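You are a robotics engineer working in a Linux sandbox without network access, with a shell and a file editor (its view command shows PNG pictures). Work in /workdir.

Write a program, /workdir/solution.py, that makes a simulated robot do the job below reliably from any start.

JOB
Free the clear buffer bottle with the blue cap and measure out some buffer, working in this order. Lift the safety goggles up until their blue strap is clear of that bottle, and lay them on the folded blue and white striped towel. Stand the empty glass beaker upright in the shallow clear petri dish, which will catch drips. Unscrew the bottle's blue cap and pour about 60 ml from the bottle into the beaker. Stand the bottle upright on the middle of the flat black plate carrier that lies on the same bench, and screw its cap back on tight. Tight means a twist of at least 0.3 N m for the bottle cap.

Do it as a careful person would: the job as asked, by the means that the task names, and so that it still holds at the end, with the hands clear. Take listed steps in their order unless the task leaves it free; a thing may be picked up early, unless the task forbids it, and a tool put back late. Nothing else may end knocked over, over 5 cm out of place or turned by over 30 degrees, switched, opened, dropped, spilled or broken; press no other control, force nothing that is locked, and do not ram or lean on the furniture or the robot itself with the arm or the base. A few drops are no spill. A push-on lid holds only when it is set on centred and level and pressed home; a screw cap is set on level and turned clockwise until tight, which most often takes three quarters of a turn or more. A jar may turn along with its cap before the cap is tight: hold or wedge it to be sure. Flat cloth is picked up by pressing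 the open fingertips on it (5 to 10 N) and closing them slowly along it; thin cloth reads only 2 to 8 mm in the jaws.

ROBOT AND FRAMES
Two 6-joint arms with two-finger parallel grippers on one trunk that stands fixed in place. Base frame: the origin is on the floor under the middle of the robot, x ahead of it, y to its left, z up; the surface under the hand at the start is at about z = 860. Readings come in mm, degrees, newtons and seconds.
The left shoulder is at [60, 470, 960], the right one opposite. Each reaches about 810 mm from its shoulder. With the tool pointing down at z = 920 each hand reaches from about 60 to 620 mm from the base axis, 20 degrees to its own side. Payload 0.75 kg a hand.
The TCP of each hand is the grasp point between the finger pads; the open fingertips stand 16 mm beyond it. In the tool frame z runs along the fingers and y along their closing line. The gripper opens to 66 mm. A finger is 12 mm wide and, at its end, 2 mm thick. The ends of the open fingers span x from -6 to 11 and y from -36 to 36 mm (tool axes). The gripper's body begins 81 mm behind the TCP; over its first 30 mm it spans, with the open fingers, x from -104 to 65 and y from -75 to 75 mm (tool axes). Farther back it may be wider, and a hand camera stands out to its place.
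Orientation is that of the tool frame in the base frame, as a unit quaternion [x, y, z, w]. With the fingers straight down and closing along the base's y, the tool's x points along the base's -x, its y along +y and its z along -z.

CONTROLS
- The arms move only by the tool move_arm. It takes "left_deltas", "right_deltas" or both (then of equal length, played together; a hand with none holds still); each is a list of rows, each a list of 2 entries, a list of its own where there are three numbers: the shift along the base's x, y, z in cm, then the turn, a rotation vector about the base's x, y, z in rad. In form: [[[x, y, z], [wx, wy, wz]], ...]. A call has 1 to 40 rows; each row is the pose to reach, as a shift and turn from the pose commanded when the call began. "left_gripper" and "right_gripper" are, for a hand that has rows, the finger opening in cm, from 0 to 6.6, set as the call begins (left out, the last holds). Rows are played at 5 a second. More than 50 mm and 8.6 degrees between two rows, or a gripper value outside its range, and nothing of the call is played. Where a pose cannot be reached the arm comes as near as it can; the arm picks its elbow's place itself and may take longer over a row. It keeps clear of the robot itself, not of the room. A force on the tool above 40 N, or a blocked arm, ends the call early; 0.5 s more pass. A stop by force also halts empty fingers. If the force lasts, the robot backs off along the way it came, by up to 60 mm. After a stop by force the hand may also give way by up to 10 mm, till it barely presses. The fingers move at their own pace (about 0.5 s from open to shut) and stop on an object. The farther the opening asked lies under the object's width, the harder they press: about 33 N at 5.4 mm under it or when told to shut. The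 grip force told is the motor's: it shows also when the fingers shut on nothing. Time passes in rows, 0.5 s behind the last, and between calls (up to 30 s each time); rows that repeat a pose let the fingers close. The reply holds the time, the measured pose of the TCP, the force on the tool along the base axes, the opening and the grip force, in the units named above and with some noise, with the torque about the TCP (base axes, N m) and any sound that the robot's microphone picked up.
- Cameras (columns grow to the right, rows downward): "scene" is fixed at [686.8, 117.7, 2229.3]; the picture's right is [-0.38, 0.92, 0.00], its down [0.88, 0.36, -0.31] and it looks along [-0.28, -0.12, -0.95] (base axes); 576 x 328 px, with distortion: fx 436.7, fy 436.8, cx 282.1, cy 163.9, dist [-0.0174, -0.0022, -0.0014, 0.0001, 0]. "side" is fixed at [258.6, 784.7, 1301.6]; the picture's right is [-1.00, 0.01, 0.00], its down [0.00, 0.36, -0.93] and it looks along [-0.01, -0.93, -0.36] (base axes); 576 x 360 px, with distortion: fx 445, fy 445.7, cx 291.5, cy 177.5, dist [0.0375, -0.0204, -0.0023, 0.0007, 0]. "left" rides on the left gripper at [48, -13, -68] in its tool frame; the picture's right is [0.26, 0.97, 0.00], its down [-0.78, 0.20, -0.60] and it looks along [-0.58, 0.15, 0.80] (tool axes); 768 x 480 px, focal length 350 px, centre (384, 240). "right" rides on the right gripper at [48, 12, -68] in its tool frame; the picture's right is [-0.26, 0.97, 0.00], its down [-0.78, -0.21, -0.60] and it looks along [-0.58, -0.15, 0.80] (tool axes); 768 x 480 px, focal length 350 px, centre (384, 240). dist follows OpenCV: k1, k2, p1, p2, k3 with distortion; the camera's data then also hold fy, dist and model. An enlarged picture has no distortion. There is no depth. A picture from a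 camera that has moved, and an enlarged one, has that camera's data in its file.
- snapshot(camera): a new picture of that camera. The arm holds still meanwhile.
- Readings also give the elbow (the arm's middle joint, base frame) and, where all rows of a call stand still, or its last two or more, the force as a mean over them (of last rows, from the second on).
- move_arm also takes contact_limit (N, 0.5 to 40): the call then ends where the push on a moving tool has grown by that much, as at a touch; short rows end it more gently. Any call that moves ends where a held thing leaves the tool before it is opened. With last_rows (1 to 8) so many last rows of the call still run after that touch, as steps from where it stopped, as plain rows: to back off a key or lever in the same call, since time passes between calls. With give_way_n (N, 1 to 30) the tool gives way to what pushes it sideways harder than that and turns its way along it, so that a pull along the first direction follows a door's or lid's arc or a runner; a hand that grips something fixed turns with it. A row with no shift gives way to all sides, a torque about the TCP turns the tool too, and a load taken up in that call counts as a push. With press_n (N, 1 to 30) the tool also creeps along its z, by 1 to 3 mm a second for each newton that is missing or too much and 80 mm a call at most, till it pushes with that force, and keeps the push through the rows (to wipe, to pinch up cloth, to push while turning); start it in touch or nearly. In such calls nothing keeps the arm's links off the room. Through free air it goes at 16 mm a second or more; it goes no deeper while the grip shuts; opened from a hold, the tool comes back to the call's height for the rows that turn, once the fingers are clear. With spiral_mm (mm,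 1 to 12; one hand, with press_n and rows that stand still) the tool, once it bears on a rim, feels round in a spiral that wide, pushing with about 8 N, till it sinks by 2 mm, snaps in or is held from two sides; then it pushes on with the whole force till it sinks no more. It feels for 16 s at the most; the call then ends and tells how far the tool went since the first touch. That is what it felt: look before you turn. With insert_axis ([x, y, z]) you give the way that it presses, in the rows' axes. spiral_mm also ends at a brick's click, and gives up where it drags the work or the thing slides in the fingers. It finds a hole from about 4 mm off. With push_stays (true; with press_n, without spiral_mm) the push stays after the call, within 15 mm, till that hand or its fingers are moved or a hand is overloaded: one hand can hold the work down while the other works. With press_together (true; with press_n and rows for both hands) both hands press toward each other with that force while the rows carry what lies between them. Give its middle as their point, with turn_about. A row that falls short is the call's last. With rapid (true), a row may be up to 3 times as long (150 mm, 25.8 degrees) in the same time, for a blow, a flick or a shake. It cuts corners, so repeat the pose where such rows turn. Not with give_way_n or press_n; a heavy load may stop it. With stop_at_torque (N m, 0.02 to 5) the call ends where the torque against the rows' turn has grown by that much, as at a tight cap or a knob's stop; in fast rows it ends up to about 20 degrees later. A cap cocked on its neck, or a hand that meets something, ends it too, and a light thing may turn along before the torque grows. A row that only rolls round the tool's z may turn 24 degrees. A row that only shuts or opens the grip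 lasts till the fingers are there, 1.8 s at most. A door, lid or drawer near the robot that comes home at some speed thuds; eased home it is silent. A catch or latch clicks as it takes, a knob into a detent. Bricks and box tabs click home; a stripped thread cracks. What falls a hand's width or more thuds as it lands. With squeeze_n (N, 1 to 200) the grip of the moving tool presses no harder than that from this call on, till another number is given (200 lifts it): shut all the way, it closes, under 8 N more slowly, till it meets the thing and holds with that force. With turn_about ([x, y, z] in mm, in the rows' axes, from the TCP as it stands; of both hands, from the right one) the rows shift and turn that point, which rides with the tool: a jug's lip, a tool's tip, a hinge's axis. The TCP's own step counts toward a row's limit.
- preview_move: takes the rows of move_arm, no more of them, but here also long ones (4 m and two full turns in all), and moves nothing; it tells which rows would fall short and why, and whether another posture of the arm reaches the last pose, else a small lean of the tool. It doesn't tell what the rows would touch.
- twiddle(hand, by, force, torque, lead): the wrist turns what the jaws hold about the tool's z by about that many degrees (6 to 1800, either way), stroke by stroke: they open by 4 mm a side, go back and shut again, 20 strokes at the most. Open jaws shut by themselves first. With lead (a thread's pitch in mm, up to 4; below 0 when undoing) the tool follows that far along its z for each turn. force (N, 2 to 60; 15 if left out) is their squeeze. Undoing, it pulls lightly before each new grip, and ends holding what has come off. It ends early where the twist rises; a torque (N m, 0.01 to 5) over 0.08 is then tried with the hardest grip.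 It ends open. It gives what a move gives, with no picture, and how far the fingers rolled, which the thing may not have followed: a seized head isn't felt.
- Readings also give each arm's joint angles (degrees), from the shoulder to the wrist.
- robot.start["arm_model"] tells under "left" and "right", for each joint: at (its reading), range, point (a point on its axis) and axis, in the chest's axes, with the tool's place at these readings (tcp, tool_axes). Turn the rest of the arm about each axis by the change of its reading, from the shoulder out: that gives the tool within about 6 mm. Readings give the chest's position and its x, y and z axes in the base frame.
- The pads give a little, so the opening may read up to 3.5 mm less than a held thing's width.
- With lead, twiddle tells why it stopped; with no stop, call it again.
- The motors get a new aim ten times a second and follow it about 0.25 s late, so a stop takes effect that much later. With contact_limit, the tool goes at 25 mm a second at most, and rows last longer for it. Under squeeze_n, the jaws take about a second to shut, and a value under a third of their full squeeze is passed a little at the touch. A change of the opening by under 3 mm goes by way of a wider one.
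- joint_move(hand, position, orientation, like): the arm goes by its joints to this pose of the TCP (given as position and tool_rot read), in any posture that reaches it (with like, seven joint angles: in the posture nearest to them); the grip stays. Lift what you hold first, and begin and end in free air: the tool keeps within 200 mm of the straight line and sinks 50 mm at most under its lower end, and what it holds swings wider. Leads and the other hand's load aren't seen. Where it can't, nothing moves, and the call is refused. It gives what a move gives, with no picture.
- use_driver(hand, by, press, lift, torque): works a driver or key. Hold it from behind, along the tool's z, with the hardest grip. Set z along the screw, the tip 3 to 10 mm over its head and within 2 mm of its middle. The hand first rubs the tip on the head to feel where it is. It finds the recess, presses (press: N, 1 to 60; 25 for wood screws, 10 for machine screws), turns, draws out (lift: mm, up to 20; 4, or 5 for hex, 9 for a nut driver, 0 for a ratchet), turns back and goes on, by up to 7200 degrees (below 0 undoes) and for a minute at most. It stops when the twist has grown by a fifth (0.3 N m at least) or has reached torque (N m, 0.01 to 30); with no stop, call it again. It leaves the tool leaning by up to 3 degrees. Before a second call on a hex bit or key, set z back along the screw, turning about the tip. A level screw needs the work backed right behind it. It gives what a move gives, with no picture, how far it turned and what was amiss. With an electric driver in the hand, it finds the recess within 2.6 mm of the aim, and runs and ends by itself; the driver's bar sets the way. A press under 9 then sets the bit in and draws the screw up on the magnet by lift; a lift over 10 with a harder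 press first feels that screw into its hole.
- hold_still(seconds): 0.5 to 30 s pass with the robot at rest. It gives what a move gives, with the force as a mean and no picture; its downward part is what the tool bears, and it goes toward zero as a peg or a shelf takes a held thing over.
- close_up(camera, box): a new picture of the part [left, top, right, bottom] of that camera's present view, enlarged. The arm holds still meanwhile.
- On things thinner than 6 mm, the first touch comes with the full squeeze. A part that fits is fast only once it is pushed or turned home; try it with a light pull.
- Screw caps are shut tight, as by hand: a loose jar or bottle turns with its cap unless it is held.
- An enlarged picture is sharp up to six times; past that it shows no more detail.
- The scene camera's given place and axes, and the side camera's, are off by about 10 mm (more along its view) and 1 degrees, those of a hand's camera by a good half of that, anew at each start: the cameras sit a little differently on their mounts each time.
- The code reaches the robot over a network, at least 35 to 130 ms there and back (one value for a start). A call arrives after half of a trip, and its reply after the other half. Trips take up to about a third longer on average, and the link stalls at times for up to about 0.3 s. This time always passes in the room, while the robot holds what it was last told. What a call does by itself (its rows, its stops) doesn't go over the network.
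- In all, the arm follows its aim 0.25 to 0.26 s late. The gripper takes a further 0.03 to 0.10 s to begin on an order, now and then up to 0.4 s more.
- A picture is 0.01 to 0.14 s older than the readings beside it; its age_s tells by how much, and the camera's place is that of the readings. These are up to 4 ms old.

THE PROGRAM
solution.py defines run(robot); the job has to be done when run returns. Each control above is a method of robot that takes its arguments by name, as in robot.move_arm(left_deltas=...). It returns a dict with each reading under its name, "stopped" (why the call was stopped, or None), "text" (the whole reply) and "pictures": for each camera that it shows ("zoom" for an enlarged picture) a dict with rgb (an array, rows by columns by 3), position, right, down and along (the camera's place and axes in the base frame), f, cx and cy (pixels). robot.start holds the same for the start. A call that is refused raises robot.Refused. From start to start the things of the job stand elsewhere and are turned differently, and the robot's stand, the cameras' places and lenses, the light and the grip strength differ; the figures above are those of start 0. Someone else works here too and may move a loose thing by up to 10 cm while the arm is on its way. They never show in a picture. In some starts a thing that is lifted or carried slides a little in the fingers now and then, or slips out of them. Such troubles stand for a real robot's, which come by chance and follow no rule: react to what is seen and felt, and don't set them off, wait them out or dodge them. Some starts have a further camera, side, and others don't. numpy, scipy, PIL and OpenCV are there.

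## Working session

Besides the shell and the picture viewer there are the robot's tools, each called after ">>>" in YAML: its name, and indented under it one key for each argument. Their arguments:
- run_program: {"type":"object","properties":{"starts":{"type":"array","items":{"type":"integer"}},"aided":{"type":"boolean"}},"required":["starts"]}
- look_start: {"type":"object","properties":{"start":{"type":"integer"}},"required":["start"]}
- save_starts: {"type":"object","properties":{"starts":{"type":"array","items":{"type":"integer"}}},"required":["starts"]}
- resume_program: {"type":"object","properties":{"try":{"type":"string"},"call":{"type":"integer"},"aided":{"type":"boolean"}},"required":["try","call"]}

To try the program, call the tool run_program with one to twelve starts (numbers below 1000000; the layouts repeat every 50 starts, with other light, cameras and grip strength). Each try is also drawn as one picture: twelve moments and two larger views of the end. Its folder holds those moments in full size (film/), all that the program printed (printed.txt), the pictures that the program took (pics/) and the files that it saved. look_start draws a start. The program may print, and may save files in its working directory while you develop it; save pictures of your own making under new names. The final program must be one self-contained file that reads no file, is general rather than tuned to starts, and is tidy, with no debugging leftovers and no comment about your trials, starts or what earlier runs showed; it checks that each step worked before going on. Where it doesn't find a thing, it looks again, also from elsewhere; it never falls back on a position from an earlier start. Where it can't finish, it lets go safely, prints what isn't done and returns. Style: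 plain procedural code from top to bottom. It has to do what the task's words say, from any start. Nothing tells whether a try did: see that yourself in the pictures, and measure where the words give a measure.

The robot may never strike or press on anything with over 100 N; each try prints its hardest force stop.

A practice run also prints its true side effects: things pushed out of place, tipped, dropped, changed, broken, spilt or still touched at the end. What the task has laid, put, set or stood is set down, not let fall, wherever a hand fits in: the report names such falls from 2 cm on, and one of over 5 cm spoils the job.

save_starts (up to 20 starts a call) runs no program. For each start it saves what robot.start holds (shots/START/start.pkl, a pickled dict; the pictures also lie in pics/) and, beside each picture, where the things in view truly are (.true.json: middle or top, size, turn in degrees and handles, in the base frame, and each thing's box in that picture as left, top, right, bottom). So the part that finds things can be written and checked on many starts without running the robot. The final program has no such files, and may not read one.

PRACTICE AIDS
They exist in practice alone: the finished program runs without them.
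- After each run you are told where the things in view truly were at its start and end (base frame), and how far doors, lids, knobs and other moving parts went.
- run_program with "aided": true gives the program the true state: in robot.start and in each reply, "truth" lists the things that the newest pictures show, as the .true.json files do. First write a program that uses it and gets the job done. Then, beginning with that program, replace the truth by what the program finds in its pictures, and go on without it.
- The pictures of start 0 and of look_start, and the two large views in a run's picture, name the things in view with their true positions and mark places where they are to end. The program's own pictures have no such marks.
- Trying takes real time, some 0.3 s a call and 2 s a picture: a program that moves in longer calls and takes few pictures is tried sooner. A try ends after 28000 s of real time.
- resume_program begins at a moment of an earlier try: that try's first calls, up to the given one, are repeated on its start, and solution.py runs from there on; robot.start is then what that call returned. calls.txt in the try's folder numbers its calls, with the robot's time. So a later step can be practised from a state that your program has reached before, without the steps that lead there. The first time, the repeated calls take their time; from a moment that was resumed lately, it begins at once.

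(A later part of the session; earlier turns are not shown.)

```bash
cd /workdir && cut -c1-220 runs/049_start122/debug.txt | head -90; ls runs/049_start122 runs/049_start122/pics | head -80
```

```text
[62] cal 2.5 32 1140 [1.11 1.8  2.77] [-0.5 -0.5  0.1 -0.8 -4.1  1.7 -1.4 -3.4 -8.3  0.1 -0.8  0.6 -1.6  0.2  0.3 -0.1  0.6 -0.6 -0.2  0.7 -0.2 -0.7 -2.5  2.9  1.7 -4.9  0.   0.2  0.1  1.1 -0.2  1.9  0.  -0.  -3.   2.6  
[62] cal 2.5 16 1700 [0.74 1.22 1.92] [-0.5 -0.6  0.2 -0.8 -4.1  2.6 -2.  -2.6 -8.4  0.2 -0.3 -0.1 -1.6  0.1 -0.5 -0.1  0.6 -0.6 -0.2  0.7 -0.2 -0.7 -2.7  3.1  1.7 -4.9  0.   0.1  0.3  1.  -0.2  1.7  0.  -0.1 -2.6  4.   
[62] cal 1.5 16 4400 [0.59 1.01 1.5 ] [-0.5 -0.7  0.2 -0.8 -4.1  2.5 -1.9 -2.5 -8.7  0.2 -0.4  0.1 -1.6  0.2 -0.3 -0.   0.7 -0.6 -0.3  0.7 -0.2 -0.6 -2.7  3.2  1.7 -4.8  0.   0.1  0.3  1.1 -0.2  1.2  0.  -0.1 -3.   2.9  
[62] shared [np.int64(1897), np.int64(478), np.int64(553)]
[62] locate bottle 0.84 [ 429.85 -104.18  860.  ] 0.0 ['scene', 'scene', 'scene'] true ([425.0, -100.0, 934.0], -90.0, 0)
[62] locate dish 0.85 [492.08 100.53 860.  ] 0.0 ['scene', 'scene', 'scene'] true None
[62] locate beaker 0.6 [350.98 167.09 860.  ] 0.0 ['scene', 'scene', 'scene'] true ([343.0, 169.0, 907.0], 93.0, 0)
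[62] locate carrier 0.79 [ 597.33 -321.19  860.  ] 240.0 ['scene', 'scene', 'scene'] true ([595.0, -315.0, 884.0], 151.0, None)
[62] locate goggles 0.77 [ 419.21 -101.14  860.  ] 351.0 ['scene', 'scene', 'scene'] true ([415.0, -100.0, 897.0], -90.0, 1)
[62] locate towel 0.96 [ 369.15 -395.26  860.  ] -35.67641067504883 ['scene', 'scene', 'scene'] true ([366.0, -398.0, 868.0], 55.0, 0)
[62] cpu 27.7
[62] MARK prepare call 57
[97] locate goggles 0.83 [ 419.26 -103.6   860.  ] 355.0 ['scene'] true ([415.0, -100.0, 897.0], -90.0, 1)
[106] retry move_goggles the right hand has no good hold of the goggles 
[122] locate goggles 0.28 [ 433.5  -110.65  881.08] 343.0 ['scene'] true ([409.0, -138.0, 897.0], -90.0, 1)
[122] locate goggles 0.79 [ 418.   -132.18  881.08] 357.0 ['scene'] true ([409.0, -138.0, 897.0], -90.0, 1)
[122] locate dish 0.94 [492.13 100.71 860.  ] 0.0 ['scene'] true None
[122] locate carrier 0.84 [ 597.41 -321.52  860.  ] 240.0 ['scene'] true ([595.0, -315.0, 884.0], 151.0, None)
[122] locate bottle 0.92 [ 429.93 -104.72  860.  ] 0.0 ['scene'] true ([425.0, -100.0, 934.0], -90.0, 0)
[122] locate beaker 0.64 [351.72 167.09 860.  ] 0.0 ['scene'] true ([343.0, 169.0, 907.0], 93.0, 0)
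[122] locate towel 0.93 [ 369.15 -395.26  860.  ] -35.676410675048835 ['scene'] true ([366.0, -398.0, 868.0], 55.0, 0)
[133] locate goggles 0.81 [ 417.96 -132.25  881.08] 357.0 ['scene'] true ([409.0, -138.0, 897.0], -90.0, 1)
[142] retry move_goggles the right hand has no good hold of the goggles 
[158] locate goggles 0.63 [ 416.76 -115.13  902.15] 356.0 ['scene'] true ([404.0, -133.0, 897.0], -90.0, 1)
[158] locate goggles 0.71 [ 417.32 -116.58  902.15] 356.0 ['scene'] true ([404.0, -133.0, 897.0], -90.0, 1)
[158] locate dish 0.94 [492.12 100.71 860.  ] 0.0 ['scene'] true None
[158] locate carrier 0.84 [ 597.38 -321.62  860.  ] 240.0 ['scene'] true ([595.0, -315.0, 884.0], 151.0, None)
[158] locate bottle 0.93 [ 429.79 -104.7   860.  ] 0.0 ['scene'] true ([425.0, -100.0, 934.0], -90.0, 0)
[158] locate beaker 0.64 [352.36 166.95 860.  ] 0.0 ['scene'] true ([343.0, 169.0, 907.0], 93.0, 0)
[158] locate towel 0.93 [ 369.15 -395.26  860.  ] -35.676410675048835 ['scene'] true ([366.0, -398.0, 868.0], 55.0, 0)
[169] locate goggles 0.65 [ 416.76 -115.24  902.15] 356.0 ['scene'] true ([404.0, -133.0, 897.0], -90.0, 1)
[178] retry move_goggles the right hand has no good hold of the goggles 
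[194] locate goggles 0.46 [ 424.27 -106.66  923.23] 353.0 ['scene'] true ([404.0, -133.0, 897.0], -90.0, 1)
[194] locate goggles 0.47 [ 423.31 -108.83  923.23] 358.0 ['scene'] true ([404.0, -133.0, 897.0], -90.0, 1)
[194] locate dish 0.94 [492.12 100.71 860.  ] 0.0 ['scene'] true None
[194] locate carrier 0.84 [ 597.39 -321.62  860.  ] 240.0 ['scene'] true ([595.0, -315.0, 884.0], 151.0, None)
[194] locate bottle 0.92 [ 429.8  -104.69  860.  ] 0.0 ['scene'] true ([425.0, -100.0, 934.0], -90.0, 0)
[194] locate beaker 0.64 [351.92 167.1  860.  ] 0.0 ['scene'] true ([343.0, 169.0, 907.0], 93.0, 0)
[194] locate towel 0.93 [ 369.15 -395.26  860.  ] -35.676410675048835 ['scene'] true ([366.0, -398.0, 868.0], 55.0, 0)
[204] locate goggles 0.47 [ 424.76 -105.57  923.23] 349.0 ['scene'] true ([404.0, -133.0, 897.0], -90.0, 1)
[204] locate goggles 0.48 [ 423.12 -107.86  923.23] 355.0 ['scene'] true ([404.0, -133.0, 897.0], -90.0, 1)
[215] retry move_goggles the right hand has no good hold of the goggles 
[231] locate goggles 0.4 [430.16 -98.18 944.31] 351.0 ['scene'] true ([404.0, -133.0, 897.0], -90.0, 1)
[231] locate goggles 0.4 [420.67 -97.85 944.31] 350.0 ['scene'] true ([404.0, -133.0, 897.0], -90.0, 1)
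[231] locate dish 0.94 [492.12 100.71 860.  ] 0.0 ['scene'] true None
[231] locate carrier 0.84 [ 597.39 -321.62  860.  ] 240.0 ['scene'] true ([595.0, -315.0, 884.0], 151.0, None)
[231] locate bottle 0.92 [ 429.8 -104.7  860. ] 0.0 ['scene'] true ([425.0, -100.0, 934.0], -90.0, 0)
[231] locate beaker 0.64 [352.44 166.78 860.  ] 0.0 ['scene'] true ([343.0, 169.0, 907.0], 93.0, 0)
[231] locate towel 0.93 [ 369.15 -395.26  860.  ] -35.676410675048835 ['scene'] true ([366.0, -398.0, 868.0], 55.0, 0)
[242] locate goggles 0.41 [431.13 -94.47 944.31] 337.0 ['scene'] true ([404.0, -133.0, 897.0], -90.0, 1)
[242] locate goggles 0.4 [420.98 -97.87 944.31] 350.0 ['scene'] true ([404.0, -133.0, 897.0], -90.0, 1)
[253] retry move_goggles the right hand has no good hold of the goggles 
[269] locate goggles 0.36 [438.5  -83.2  965.39] 333.0 ['scene'] true ([404.0, -133.0, 897.0], -90.0, 1)
[269] locate goggles 0.34 [437.1  -84.64 965.39] 333.0 ['scene'] true ([404.0, -133.0, 897.0], -90.0, 1)
[269] locate dish 0.94 [492.12 100.71 860.  ] 0.0 ['scene'] true None
[269] locate carrier 0.84 [ 597.4  -321.63  860.  ] 240.0 ['scene'] true ([595.0, -315.0, 884.0], 151.0, None)
[269] locate bottle 0.92 [ 429.79 -104.67  860.  ] 0.0 ['scene'] true ([425.0, -100.0, 934.0], -90.0, 0)
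[269] locate beaker 0.64 [352.16 166.88 860.  ] 0.0 ['scene'] true ([343.0, 169.0, 907.0], 93.0, 0)
[269] locate towel 0.93 [ 369.15 -395.26  860.  ] -35.676410675048835 ['scene'] true ([366.0, -398.0, 868.0], 55.0, 0)
[279] locate goggles 0.36 [438.53 -83.23 965.39] 333.0 ['scene'] true ([404.0, -133.0, 897.0], -90.0, 1)
[279] locate goggles 0.34 [437.09 -84.63 965.39] 333.0 ['scene'] true ([404.0, -133.0, 897.0], -90.0, 1)
[287] locate goggles 0.36 [438.5  -83.19 965.39] 333.0 ['scene'] true ([404.0, -133.0, 897.0], -90.0, 1)
[287] locate goggles 0.34 [436.76 -85.16 965.39] 333.0 ['scene'] true ([404.0, -133.0, 897.0], -90.0, 1)
[287] retry move_goggles the cameras do not show the goggles 
[287] Traceback (most recent call last):
  File "solution.py", line 2026, in guarded
    t=_time.process_time(); assert attempt(s); DEBUG('cpu',round(_time.process_time()-t,1)); mark(s.__name__)
                                   ~~~~~~~^^^
AssertionError

runs/049_start122:
calls.txt
debug.txt
film
film.png
log.pkl
pics
printed.txt
solution.py

runs/049_start122/pics:
000_left.json
000_left.png
000_right.json
000_right.png
000_scene.json
000_scene.png
000_side.json
000_side.png
005_left.json
005_left.png
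008_left.json
008_left.png
012_left.json
012_left.png
015_left.json
015_left.png
019_left.json
019_left.png
022_left.json
022_left.png
026_left.json
026_left.png
029_left.json
029_left.png
034_right.json
034_right.png
038_right.json
038_right.png
041_right.json
041_right.png
045_right.json
045_right.png
048_right.json
048_right.png
052_right.json
052_right.png
055_right.json
055_right.png
059_right.json
059_right.png
061_zoom.json
061_zoom.png
062_zoom.json
062_zoom.png
063_zoom.json
063_zoom.png
064_zoom.json
064_zoom.png
066_zoom.json
066_zoom.png
067_zoom.json
067_zoom.png
072_zoom.json
072_zoom.png
089_zoom.json
089_zoom.png
090_zoom.json
090_zoom.png
091_zoom.json
091_zoom.png
092_zoom.json
092_zoom.png
093_zoom.json
093_zoom.png
094_zoom.json
094_zoom.png
095_zoom.json
095_zoom.png
099_zoom.json
```

View /workdir/runs/049_start122/film.png

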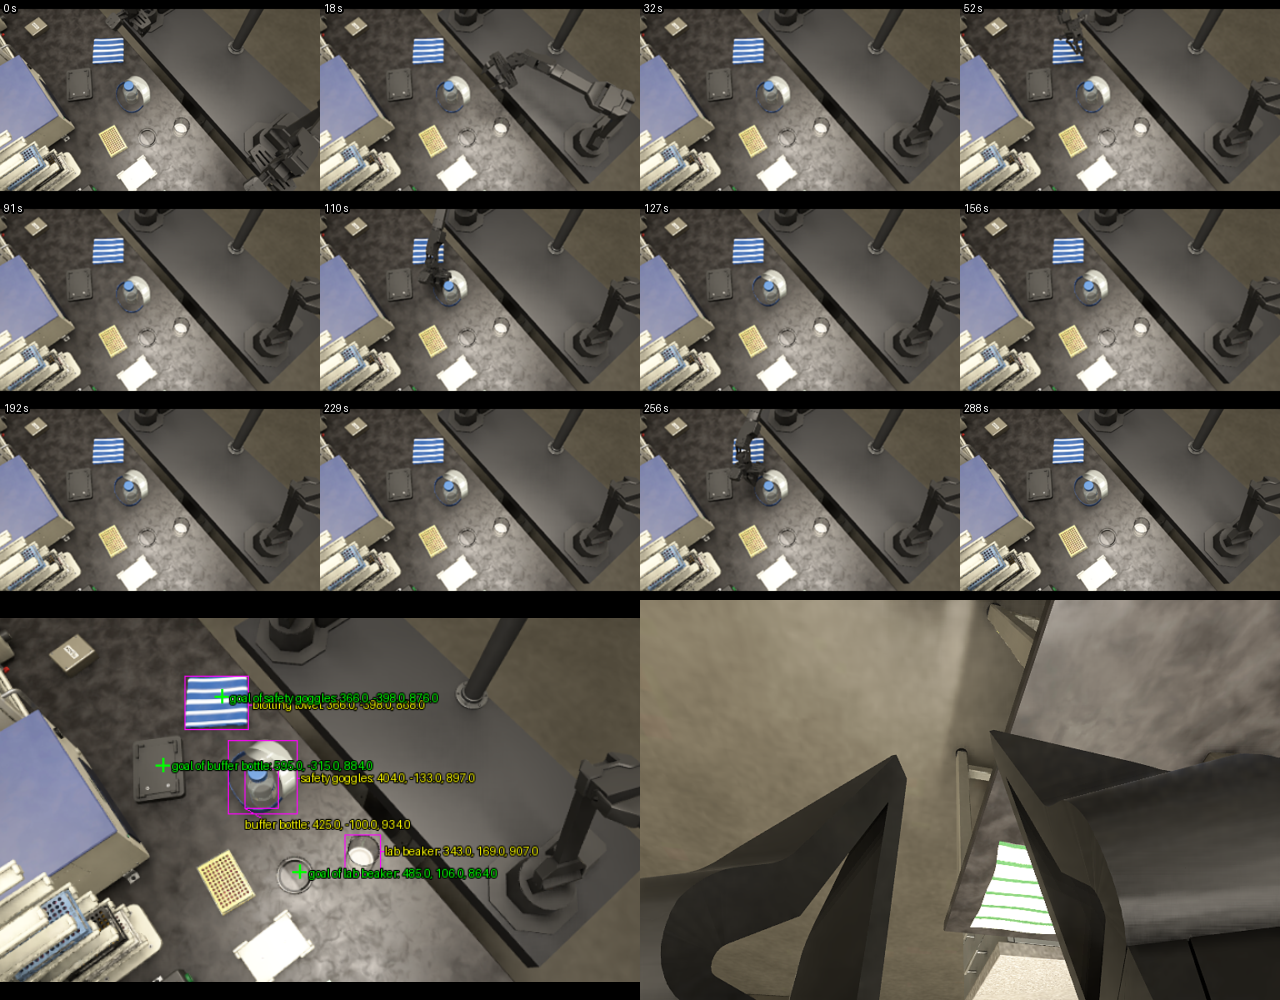

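```bash
cd /workdir && sed -n 66,125p runs/049_start122/calls.txt | cut -c1-260; cat dev/dbg.py | head -120
```

```text
66 108.7 s hold_still
67 109.7 s move_arm
68 111.2 s move_arm
69 112.8 s move_arm
70 114.5 s move_arm
71 119.9 s move_arm
72 121.0 s move_arm
73 122.2 s move_arm
74 122.4 s close_up
75 123.1 s close_up
76 124.3 s close_up
77 124.5 s close_up
78 125.4 s close_up
79 125.6 s close_up
80 125.8 s close_up
81 127.4 s move_arm
82 132.9 s move_arm
83 133.0 s close_up
84 136.0 s move_arm
85 137.6 s move_arm
86 139.2 s move_arm
87 140.6 s move_arm
88 142.3 s move_arm
89 144.5 s hold_still
90 145.5 s move_arm
91 146.9 s move_arm
92 148.6 s move_arm
93 150.3 s move_arm
94 155.8 s move_arm
95 156.8 s move_arm
96 158.0 s move_arm
97 158.2 s close_up
98 158.9 s close_up
99 160.2 s close_up
100 160.4 s close_up
101 161.3 s close_up
102 161.4 s close_up
103 161.6 s close_up
104 163.2 s move_arm
105 168.9 s move_arm
106 169.0 s close_up
107 172.0 s move_arm
108 173.6 s move_arm
109 175.1 s move_arm
110 176.7 s move_arm
111 178.2 s move_arm
112 180.3 s hold_still
113 181.4 s move_arm
114 182.8 s move_arm
115 184.4 s move_arm
116 186.1 s move_arm
117 191.8 s move_arm
118 192.8 s move_arm
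119 194.0 s move_arm
120 194.1 s close_up
121 194.8 s close_up
122 195.9 s close_up
123 196.1 s close_up
124 196.8 s close_up
125 197.0 s close_up

import pickle, time as _time
np.set_printoptions(precision=2, suppress=True, linewidth=220)
LOG=[]
def DEBUG(*a):
    with open('debug.txt','a') as f: print('[%.0f]'%now.get('time',0),*a,file=f)
def keep(tag,v): LOG.append((tag,v)); return v
def save():
    pickle.dump({'log':LOG,'model':model,'lead':lead,'aim':aim,'now':{k:v for k,v in now.items() if k!='robot'}},open('log.pkl','wb'))
def restore(robot,run,exact=True):
    d=pickle.load(open('/workdir/runs/%s/log.pkl'%run,'rb'))
    model.update(d['model']); now.update(d['now']); now['robot']=robot
    call('hold_still',seconds=0.5)
    for h in HANDS: forget_aim(h)
    if exact and 'aim' in d: aim.update(d['aim']); lead.update(d['lead'])
def truth(r,name):
    return [t for t in r['truth'] if t['name']==name and ('centre' in t or name=='bench carrier')][0]
def jgo(hand,pose,q=None,**kw):
    q=nearest_posture(hand,pose,joints(hand) if q is None else np.radians(q))
    assert q is not None,'no ik'
    return play(hand,joint_line(hand,joints(hand),q),**kw)
def err(hand,pose):
    a=pose_of(hand); return np.r_[a[0]-pose[0],np.degrees(rotvec(a[1]@pose[1].T))].round(1)
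def st(hand): return 'gap',gap(hand),now[hand+'_finger_force'],'F',now[hand+'_force'],'T',now[hand+'_torque']
def fine(hand,pose,n=4,tol=1.0,**kw):
    slide(hand,pose,**kw); out=[err(hand,pose)]
    for k in range(n):
        d,a=miss(hand,pose)
        if d<tol and a<.7: break
        slide(hand,pose); out.append(err(hand,pose))
    return ' '.join(map(str,out))
def tr(r,*names):
    return [(t['name'],t['centre'],t['yaw'],t['tilt'],t['foot_top_z']) for t in r['truth'] if t['name'] in names and 'centre' in t]
def peek(cam,c,r,*names):
    v=keep('peek',close_up(cam,np.array(c,float),r)); DEBUG('  peek',len(LOG),tr(now['last'],*names)); return v
def fixside(robot):
    model['side','camera']=np.zeros(3),np.eye(3); now['whole','side']=make_view('side',robot.snapshot(camera='side')['pictures']['side'])
_call=call
def call(control,**a):
    r=_call(control,**a); now['last']={k:v for k,v in r.items() if k!='pictures'}
    if r.get('stopped'): DEBUG('STOP',control,r['stopped'])
    for k in r:
        if 'sound' in k or 'hear' in k or 'short' in k: DEBUG('NOTE',k,r[k])
    return r
def rel():
    try: return _rel()
    except IndexError: return 'no truth'
def _rel():
    b,c=truth(now['last'],'buffer bottle'),truth(now['last'],'bottle cap')
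    return 'cap-b %s %d tilt %d %d b %s %d'%(np.array(c['centre'])-b['centre'],(c['yaw']-b['yaw'])%360,b['tilt'],c['tilt'],b['centre'],b['yaw'])
def jac(h,q):
    p,R=forward(h,q); J=np.zeros((6,6))
    for i in range(6):
        d=np.zeros(6); d[i]=1e-5; p2,R2=forward(h,q+d); J[:3,i]=(p2-p)/1e-5/1000; J[3:,i]=rotvec(R2@R.T)/1e-5
    return J
_play=play
def play(hand,path,push=None,**o):
    r=_play(hand,path,push,**o); m=miss(hand,forward(hand,path[-1]))
    if not r and (m[0]>25 or m[1]>8): DEBUG('MISS',hand,m,np.degrees(path[-1]))
    return r
TRUE={'bottle':'buffer bottle','beaker':'lab beaker','dish':'petri dish','carrier':'bench carrier','goggles':'safety goggles','towel':'blotting towel','cap':'bottle cap'}
MID={'bottle':74,'beaker':47.5,'goggles':37,'cap':8}
def true_place(name):
    try: t=truth(now['last'],TRUE[name]); return t.get('centre') or t['top'],t['yaw'],t.get('tilt')
    except Exception: return None
def hold_error(hand):
    name=held[hand][0]; t=true_place(name)
    if not t: return 'no truth'
    w=where(name); return 'true-model %s tilt true %s model %.1f'%((np.array(t[0])-place(w,[0,0,MID[name]])).round(1),t[2],np.degrees(np.arccos(min(w[1][2,2],1))))
def slim(x):
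    if isinstance(x,dict) and 'rgb' in x and x['rgb'].ndim==3:
        return dict(x,rgb=cv2.imencode('.jpg',x['rgb'],[cv2.IMWRITE_JPEG_QUALITY,97,cv2.IMWRITE_JPEG_SAMPLING_FACTOR,cv2.IMWRITE_JPEG_SAMPLING_FACTOR_444])[1],clear=cv2.imencode('.png',x['clear'].astype(np.uint8))[1])
    if isinstance(x,(list,tuple)): return type(x)(slim(y) for y in x)
    if isinstance(x,dict): return {k:slim(v) for k,v in x.items()}
    return x
def keep(tag,v): LOG.append((tag,slim(v))); return v
def state(): return dict(model=dict(model),lead=dict(lead),aim=dict(aim),droop=dict(droop),things=dict(things),held=dict(held),now={k:v for k,v in now.items() if k!='robot'})
MARKS={}; NCALL=[0]
def mark(tag): MARKS[tag]=dict(state(),ncall=NCALL[0]); DEBUG('MARK',tag,'call',NCALL[0])
def save(): pickle.dump(dict(state(),log=LOG,marks=MARKS),open('log.pkl','wb'))
def restore(robot,run,tag=None):
    d=pickle.load(open('/workdir/runs/%s/log.pkl'%run,'rb'))
    if tag: d=d['marks'][tag]; NCALL[0]=d['ncall']
    for k in('model','lead','aim','droop','things','held','now'): globals()[k].update(d[k])
    now['robot']=robot
_call2=call
def call(control,**a):
    NCALL[0]+=1
    return _call2(control,**a)
def guarded(*steps):
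    import traceback
    try:
        for s in steps:
            t=_time.process_time(); assert attempt(s); DEBUG('cpu',round(_time.process_time()-t,1)); mark(s.__name__)
    except Exception: DEBUG(traceback.format_exc()[-700:])
    save()
def miss(hand,pose):
    a=pose_of(hand); return length(a[0]-pose[0]),degrees_between(a[1],pose[1])
def fixup(): now.setdefault("back edge", max(foot[0] for foot, _ in things.values()) + 100)
def fixup(): now.setdefault("back edge", max(foot[0] for foot, _ in things.values()) + 100); now.setdefault("cap pitch", 52)
def resteady(): steady_bottle("collar", CARRIER_TOP)
_call3=call; INHAND={}
def call(control,**a):
    r=_call3(control,**a)
    for h in HANDS:
        if h not in held: INHAND.pop(h,0); continue
        n=held[h][0]; t=true_place(n)
        if not t or 'left_joint angles' not in now: continue
        p=place(inverse(pose_of(h)),np.array(t[0])); w=compose(pose_of(h),held[h][1]); dt=t[2]-np.degrees(np.arccos(min(w[1][2,2],1)))
        if h in INHAND and length(p-INHAND[h][0])>(8 if n=='cap' else 3.5): DEBUG('SLID',n,(p-INHAND[h][0]).round(0),'tilt off',round(dt),'z',t[0][2],'gap',gap(h))
        INHAND[h]=p,dt
    return r
```

```bash
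cd /workdir && cat src/a_arm.py src/b_move.py src/b_plan.py
```

```text
import itertools

import cv2
import numpy as np
from scipy import fft
from scipy.ndimage import maximum_filter1d
from scipy.spatial.distance import cdist
from scipy.spatial.transform import Rotation

# Lengths are in mm, in the base frame. A pose is a pair (position, rotation matrix).
BENCH = 860.0
WORKSPACE = np.array([[150.0, -620.0], [800.0, 620.0]])
UP = np.array([0.0, 0.0, 1.0])
HANDS = ("left", "right")
SHOULDER = {"left": np.array([60.0, 470.0, 960.0]), "right": np.array([60.0, -470.0, 960.0])}
UPPER_ARM = np.array([60.0, 0.0, 300.0])
FOREARM, HAND_LENGTH = 300.0, 200.0
JOINT_LOW = np.radians([-175, -104, 14, -175, -105, -175])
JOINT_HIGH = np.radians([175, 70, 160, 175, 126, 175])
FRICTION = np.radians([0.2, 1.05, 0.42, 0.15, 0.2, 0.2])  # how far a command leads a moving joint
STIFFNESS = np.array([130, 180, 450, 45, 120, 20]) * 1000.0  # N mm per rad
SAG = np.radians([0, 0.5, 0.6, 0, 0, 0])

now = {}  # the robot and its newest readings
aim = {}  # for each hand, the motor angles last commanded
lead = {}  # how far that command leads the joints for their friction
droop = {}  # and how far beyond that it lies from their true angles in free air
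things = {}  # the pose of each thing's foot where it last stood
held = {}  # for each hand that holds a thing, its name and its pose in the tool frame
model = {}  # the joints' offsets and the true places of shoulders and cameras


class Trouble(Exception):
    """A step did not work."""


# ---------------------------------------------------------------- geometry

def rot(vector):
    return cv2.Rodrigues(np.asarray(vector, float))[0]


def rotvec(matrix):
    return Rotation.from_matrix(matrix).as_rotvec()


def rot_y(angle):
    c, s = np.cos(angle), np.sin(angle)
    return np.array([[c, 0, s], [0, 1, 0], [-s, 0, c]])


def rot_z(angle):
    c, s = np.cos(angle), np.sin(angle)
    return np.array([[c, -s, 0], [s, c, 0], [0, 0, 1]])


def length(vector):
    return float(np.linalg.norm(vector))


def unit(vector):
    return np.asarray(vector, float) / length(vector)


def degrees_between(a, b):
    return float(np.degrees(np.arccos(np.clip((np.sum(a * b) - 1) / 2, -1, 1))))


def heading(vector):
    return float(np.degrees(np.arctan2(vector[1], vector[0])))


def level(degrees):
    return rot_z(np.radians(degrees))[:, 0]


def at(point, z):
    return np.array([point[0], point[1], z], float)


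def tool(towards, pitch, roll=0.0):
    """Fingers pointing to a heading, raised by pitch from straight down, and rolled."""
    return rot_z(np.radians(towards)) @ rot_y(np.radians(180 - pitch)) @ rot_z(np.radians(roll))


def compose(a, b):
    return a[0] + a[1] @ b[0], a[1] @ b[1]


def inverse(a):
    return -a[1].T @ a[0], a[1].T


def place(pose, points):
    return np.asarray(points, float) @ pose[1].T + pose[0]


def shifted(pose, shift):
    return pose[0] + shift, pose[1]


def turned(pose, point, vector):
    turn = rot(vector)
    return point + turn @ (pose[0] - point), turn @ pose[1]


# ---------------------------------------------------------------- kinematics

def links(shoulder, q):
    """The elbow, the wrist and the tool's pose."""
    upper = shoulder[1] @ rot_z(q[0]) @ rot_y(q[1])
    elbow = shoulder[0] + upper @ UPPER_ARM
    fore = upper @ rot_y(q[2])
    wrist = elbow + fore[:, 2] * FOREARM
    axes = fore @ rot_z(q[3]) @ rot_y(q[4]) @ rot_z(q[5])
    return elbow, wrist, (wrist + axes[:, 2] * HAND_LENGTH, axes)


def forward(hand, q):
    return links(model[hand, "shoulder"], q)[2]


def as_told(hand, motor):
    """The pose that the robot itself reckons from motor angles."""
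    return links((SHOULDER[hand], np.eye(3)), motor)[2]


def postures(hand, pose):
    """The elbow-up joint angles that reach a pose."""
    position, axes = compose(inverse(model[hand, "shoulder"]), pose)
    wrist = position - axes[:, 2] * HAND_LENGTH
    upper, crook = length(UPPER_ARM), np.arctan2(UPPER_ARM[0], UPPER_ARM[2])
    cosine = (wrist @ wrist - upper ** 2 - FOREARM ** 2) / (2 * upper * FOREARM)
    if abs(cosine) > 1:
        return []
    bend = np.arccos(cosine)
    lean = np.arctan2(np.hypot(*wrist[:2]), wrist[2])
    lean -= np.arctan2(FOREARM * np.sin(bend), upper + FOREARM * cosine)
    swing = np.arctan2(wrist[1], wrist[0])
    m = (rot_z(swing) @ rot_y(lean + bend)).T @ axes
    found = [np.array([swing, lean - crook, bend + crook, np.arctan2(s * m[1, 2], s * m[0, 2]),
                       s * np.arccos(np.clip(m[2, 2], -1, 1)), np.arctan2(s * m[2, 1], -s * m[2, 0])])
             for s in (1, -1)]
    return [q for q in found if joint_room(hand, q) > 0]


def joint_room(hand, q):
    """Degrees left to the nearest joint end."""
    motor = q - model[hand, "offset"]
    return float(np.degrees(min((motor - JOINT_LOW).min(), (JOINT_HIGH - motor).min())))


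def nearest_posture(hand, pose, q):
    return min(postures(hand, pose), key=lambda other: np.abs(other - q).sum(), default=None)


def motor_signs(hand):
    side = -1 if hand == "left" else 1
    return np.array([side, 1, 1, side, 1, side])


def motor_angles(hand):
    return np.radians(np.delete(now[hand + "_joint angles"], 2)) * motor_signs(hand)


def joints(hand):
    return motor_angles(hand) + model[hand, "offset"]


def reading(hand):
    return np.array(now[hand + "_position"]), Rotation.from_quat(now[hand + "_tool_rot"]).as_matrix()


def rounding(hand, pose):
    """A pose of the robot's telling, relative to the one that its rounded joint angles give."""
    return compose(inverse(as_told(hand, motor_angles(hand))), pose)


def pose_of(hand):
    return compose(forward(hand, joints(hand)), rounding(hand, reading(hand)))


def gap(hand):
    return now[hand + "_finger_gap"]



# ---------------------------------------------------------------- motion

def call(control, **arguments):
    reply = getattr(now["robot"], control)(**arguments)
    now.update({key: value for key, value in reply.items() if key.startswith(HANDS) or key == "time"})
    return reply


def set_aim(hand, motor):
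    """Take note of a command that the robot has set by itself."""
    aim[hand], droop[hand] = motor, -SAG - model[hand, "offset"]
    lead[hand] = np.clip(motor - joints(hand) - droop[hand], -FRICTION, FRICTION)


def swing(hand, q):
    """Let the robot go to a posture by its joints."""
    motor = q - model[hand, "offset"]
    position, axes = as_told(hand, motor)
    call("joint_move", hand=hand, position=position.tolist(), orientation=Rotation.from_matrix(axes).as_quat().tolist(),
         like=np.insert(np.degrees(motor * motor_signs(hand)), 2, 0).tolist())
    set_aim(hand, motor)


def give(hand, q, force):
    """How far the soft joints must be commanded beyond a posture for the tool to push with a force."""
    here = forward(hand, q)[0]
    return np.array([(forward(hand, q + step)[0] - here) @ force for step in 1e-4 * np.eye(6)]) / 1e-4 / STIFFNESS


def command(hand, motors, **options):
    """Play motor angles as rows. Returns why the arm stopped early, or None."""
    poses = [as_told(hand, aim[hand])]
    for motor in motors:
        poses += between(poses[-1], as_told(hand, motor), 48, 8.3)
    poses.append(poses[-1])
    for first in range(0, len(poses) - 1, 40):
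        origin = poses[first]
        rows = [[((pose[0] - origin[0]) / 10).tolist(), rotvec(pose[1] @ origin[1].T).tolist()]
                for pose in poses[first + 1:first + 41]]
        stopped = call("move_arm", **{hand + "_deltas": rows}, **options)["stopped"]
        if stopped:
            set_aim(hand, motor_angles(hand) - SAG)
            return stopped
    aim[hand] = motors[-1]
    return None


def play(hand, path, push=None, **options):
    """Run through true joint angles: in free air, or in touch while pushing with a force. Returns why it stopped."""
    start, motors = joints(hand), []
    for before, q in zip([start] + path, path):
        lead[hand] = np.clip(lead[hand] + 12 * (q - before), -FRICTION, FRICTION)
        motors.append(q + droop[hand] + lead[hand] + (0 if push is None else give(hand, q, push)))
    stopped = command(hand, motors, **options)
    if push is None and not stopped:
        stuck = np.abs(joints(hand) - start) < np.radians(0.15)
        lead[hand] = np.clip(lead[hand] + stuck * (path[-1] - joints(hand)), -FRICTION, FRICTION)
        droop[hand] = aim[hand] - joints(hand) - lead[hand]
    return stopped


def rest(hand, push=0 * UP):
    """Command the place where the arm is, so that it neither springs nor creeps away."""
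    lead[hand] = 0 * FRICTION
    play(hand, [joints(hand)], push)


def between(a, b, step, turn):
    """Poses on the straight way from a to b, without a."""
    vector = rotvec(b[1] @ a[1].T)
    count = int(max(1, np.ceil(length(b[0] - a[0]) / step), np.ceil(np.degrees(length(vector)) / turn)))
    return [(a[0] + (b[0] - a[0]) * k / count, rot(vector * k / count) @ a[1]) for k in range(1, count + 1)]


def track(hand, poses, q, step, turn):
    """Joint angles that go straight from q through poses without a jump, or None."""
    path = []
    for a, b in zip([forward(hand, q)] + poses, poses):
        for pose in between(a, b, step, turn):
            following = nearest_posture(hand, pose, q)
            if following is None or np.abs(following - q).max() > 0.6:
                return None
            q = following
            path.append(q)
    return path


def joint_line(hand, a, b, step=36.0, turn=7.0):
    """Joint angles on the even way from a to b, without a, close enough to be rows."""
    poses = [forward(hand, a + (b - a) * k / 6) for k in range(7)]
    longest = max(max(length(p[0] - n[0]) / step, degrees_between(p[1], n[1]) / turn)
                  for p, n in zip(poses, poses[1:]))
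    count = int(max(1, np.ceil(6 * longest), np.ceil(np.degrees(np.abs(b - a).max()) / (1.5 * turn))))
    return [a + (b - a) * k / count for k in range(1, count + 1)]


def glide(hand, poses, step=15.0, turn=4.0, **options):
    """Move straight through true poses. Returns why the arm stopped early, or None."""
    path = track(hand, poses, joints(hand), step, turn)
    if path is None:
        raise Trouble(f"the {hand} arm cannot follow a straight way")
    return play(hand, path, **options)


def slide(hand, *poses, **options):
    stopped = glide(hand, list(poses), **options)
    if stopped:
        raise Trouble(f"the {hand} arm was {stopped}")


def approach(hand, pose):
    """Come down to a pose in ever slower legs, each making up for the last one's miss. Returns whether it got there."""
    for height, step in ((22, 12), (8, 5), (0, 3)):
        if (pose_of(hand)[0] - pose[0])[2] > height + 4 or height == 0:
            in_free_air = droop[hand]
            slide(hand, shifted(pose, height * UP), step=step)
            if (pose_of(hand)[0] - pose[0])[2] > height + 9:
                droop[hand] = in_free_air
                rest(hand)
                return False
    return True


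def grip(hand, opening, **options):
    still = [[[0, 0, 0], [0, 0, 0]]] * 3
    call("move_arm", **{hand + "_deltas": still, hand + "_gripper": opening / 10}, **options)
    return gap(hand)


# ---------------------------------------------------------------- keeping clear

# Balls (x, y, z, radius) in the tool frame: of a finger, with y outward from the jaw's face, and of the hand.
FINGER_BALLS = np.array([[4, 3, 10, 6], [2, 6, -6, 10], [0, 11, -28, 17], [0, 16, -55, 22]], float)
FINGERS = 2 * len(FINGER_BALLS)
HAND_BALLS = np.array([[0, y, -92, 24] for y in (-55, -20, 20, 55)] + [
    [48, 0, -82, 20], [-80, 0, -105, 27], [-80, 0, -130, 27], [-40, 0, -105, 22], [0, 0, -125, 36], [0, 0, -165, 32]])
# Upright posts (x, y, radius, height) that make up each thing.
POSTS = {
    "bottle": [(0, 0, 32, 110), (0, 0, 22, 152)],
    "cap": [(0, 0, 21, 16)],
    "beaker": [(0, 0, 37, 96)],
    "dish": [(0, 0, 44, 14)],
    "towel": [(0, 0, 80, 17)] + [(x, y, 18, 17) for x in (-63, 63) for y in (-63, 63)],
    "carrier": [(x, y, 35, 30) for x in (-48, 4, 56) for y in (-29, 29)],
    "goggles": [(x, side * y, radius, height) for side in (-1, 1) for x, y, radius, height in (
        (-59, 12, 22, 76), (-48, 42, 22, 76), (-26, 66, 8, 58), (-8, 76, 5, 50), (10, 79, 4, 44), (31, 78, 4, 38),
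        (49, 69, 4, 32), (64, 54, 4, 26), (72, 34, 4, 22), (77, 12, 4, 20))],
}
# Shifts by which a way through the air may dodge, the least first.
DODGES = sorted(np.array(list(itertools.product((0, -70, -140, 70), (0, -90, 90), (0, 45, 100, 170)))), key=length)


def other_hand(hand):
    return HANDS[hand == "left"]


def parked(hand, bend=1):
    """A posture out of everything's way, with the wrist bent down (1) or up (-1)."""
    return np.radians([64 if hand == "left" else -64, -26, 96, 0, 110 if bend > 0 else -25, 0])


def arm_balls(hand, q, opening):
    """Rows of (x, y, z, radius): first the fingers', then those of hand and arm."""
    elbow, wrist, pose = links(model[hand, "shoulder"], q)
    local = [finger(FINGER_BALLS[:, :3], side, opening) for side in (-1, 1)] + [HAND_BALLS[:, :3]]
    arm = [np.linspace(wrist, elbow, 8), np.linspace(elbow, SHOULDER[hand], 8)[1:4]]
    radii = np.r_[FINGER_BALLS[:, 3], FINGER_BALLS[:, 3], HAND_BALLS[:, 3], [33] * 11]
    return np.c_[np.vstack([place(pose, np.vstack(local))] + arm), radii]


def ball_gap(a, b):
    return (cdist(a[:, :3], b[:, :3]) - a[:, 3:] - b[:, 3]).min()


def skin(name):
    """Points on a thing's outside, in its own frame."""
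    return np.array([at((x, y) + radius * level(angle)[:2], z) for x, y, radius, height in POSTS[name]
                     for angle in np.linspace(0, 360, radius // 3 + 1, endpoint=False)
                     for z in np.linspace(0, height, height // 25 + 2)])


SKINS = {name: skin(name) for name in POSTS}


def where(name):
    for hand, (load, hold) in held.items():
        if load == name:
            return compose(pose_of(hand), hold)
    return things[name]


def clearance(hand, path, opening, load, touching=(), beside=None):
    """The least distance of an arm on a path, and of its load, from all else; fingers and load may touch some things."""
    balls = np.array([arm_balls(hand, q, opening) for q in path])
    body = balls[:, FINGERS:].reshape(-1, 4)
    balls = balls.reshape(-1, 4)
    if load and load[1]:
        points = np.vstack([place(compose(forward(hand, q), load[1]), SKINS[load[0]]) for q in path])
        balls = np.vstack([balls, np.c_[points, np.zeros(len(points))]])

    def from_post(part, foot, radius, height):
        sideways = np.hypot(part[:, 0] - foot[0], part[:, 1] - foot[1]) - radius
        return (np.maximum(sideways, part[:, 2] - foot[2] - height) - part[:, 3]).min()

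    least = [from_post(body if touching else balls, BENCH * UP, np.inf, 0), from_post(balls, SHOULDER[hand], 95, 0),
             (now["back edge"] - balls[:, 0] - balls[:, 3]).min()]
    for name in set(things) - {load and load[0]}:
        pose = where(name)
        least += [from_post(body if name in touching else balls, place(pose, [x, y, 0]), radius, height)
                  for x, y, radius, height in POSTS[name]]
    other = other_hand(hand)
    others = arm_balls(other, joints(other) if beside is None else beside, gap(other))
    if other in held and held[other][0] not in {load and load[0], *touching}:
        points = place(where(held[other][0]), SKINS[held[other][0]])
        others = np.vstack([others, np.c_[points, np.zeros(len(points))]])
    return min(least + [ball_gap(balls, others)])


def ease(hand, path):
    """From 0 to 1, how far a path stays from the joints' ends, the wrist's dead centre and a straight arm."""
    angles = np.degrees(path)
    return min((min(joint_room(hand, q) for q in path) - 2) / 12, (np.abs(angles[:, 4]).min() - 8) / 12,
               (angles[:, 2].min() - 34) / 28, 1)


def ranked(hand, ways, opening, load=None, touching=(), beside=None):
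    """The ways (lists of poses, the preferred first) that an arm can take, as (merit, way, path), the best first."""
    ways, found = list(ways), []
    for number, way in enumerate(ways):
        bend = -1 if hand == "left" and way[0][1][2, 2] > -0.6 else 1
        for q in postures(hand, way[0]):
            path = q[4] * bend > 0 and track(hand, way, q, 25, 10)
            if path and ease(hand, path) > 0:
                room = min(ease(hand, path), clearance(hand, path, opening, load, touching, beside) / 22)
                if room > 0:
                    found.append((room * (1 - 0.4 * number / len(ways)), way, path))
    return sorted(found, key=lambda entry: -entry[0])


def route(hand, goal):
    """Postures by which the arm gets to a goal posture through free air, or None."""
    start, load = joints(hand), held.get(hand)

    def room(stops):
        path = [q for a, b in zip([start] + stops, stops) for q in joint_line(hand, a, b, 25, 10)]
        if load and load[0] in ("bottle", "beaker"):
            lean = max(np.arccos(min((forward(hand, q)[1] @ load[1][1])[2, 2], 1)) for q in path)
            if lean > np.radians(35):
                return -np.inf
        return clearance(hand, path, gap(hand), load)

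    def dodged(q, dodge):
        found = nearest_posture(hand, shifted(forward(hand, q), dodge), q)
        usable = found is not None and np.abs(found - q).max() < 1.2 and found[4] * np.sign(q[4]) > 0.15
        return found if usable else q

    def detours():
        tucked_start, tucked_goal = (np.r_[q[0], parked(hand, q[4])[1:]] for q in (start, goal))
        yield []
        for dodge in DODGES:
            first, middle, last = (dodged(q, dodge) for q in (start, (start + goal) / 2, goal))
            yield from ([middle], [first], [last], [first, last], [first, tucked_start], [tucked_goal, last])

    enough, best = min(28, 0.9 * clearance(hand, [start, goal], gap(hand), load)), (-np.inf, None)
    for stops in detours():
        best = max(best, (room(stops + [goal]), stops + [goal]), key=lambda entry: entry[0])
        if best[0] >= enough:
            break
    return best[1] if best[0] >= min(5, enough) else None


def go_to(hand, goal):
    """Go to a posture by the joints. Returns whether there is a free way."""
    if goal[4] * joints(hand)[4] < 0:
        if not go_to(hand, parked(hand, -goal[4])):
            return False
        swing(hand, parked(hand, goal[4]))
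    stops, step = route(hand, goal), 22 if hand in held else 36
    for stop in stops or []:
        if play(hand, joint_line(hand, joints(hand), stop, step, step / 5)):
            raise Trouble(f"the {hand} arm was stopped on its way")
    return stops is not None


def go_to_best(hand, entries):
    """Go to the beginning of the best of the ranked ways that can be got to, and return that way."""
    for _, way, path in entries[:8]:
        if go_to(hand, path[0]):
            return way
    raise Trouble(f"the {hand} arm finds no free way")


def park(hand):
    goal = parked(hand, joints(hand)[4])
    if np.abs(joints(hand) - goal).max() > 0.1:
        go_to_best(hand, [(1, None, [goal])])
```

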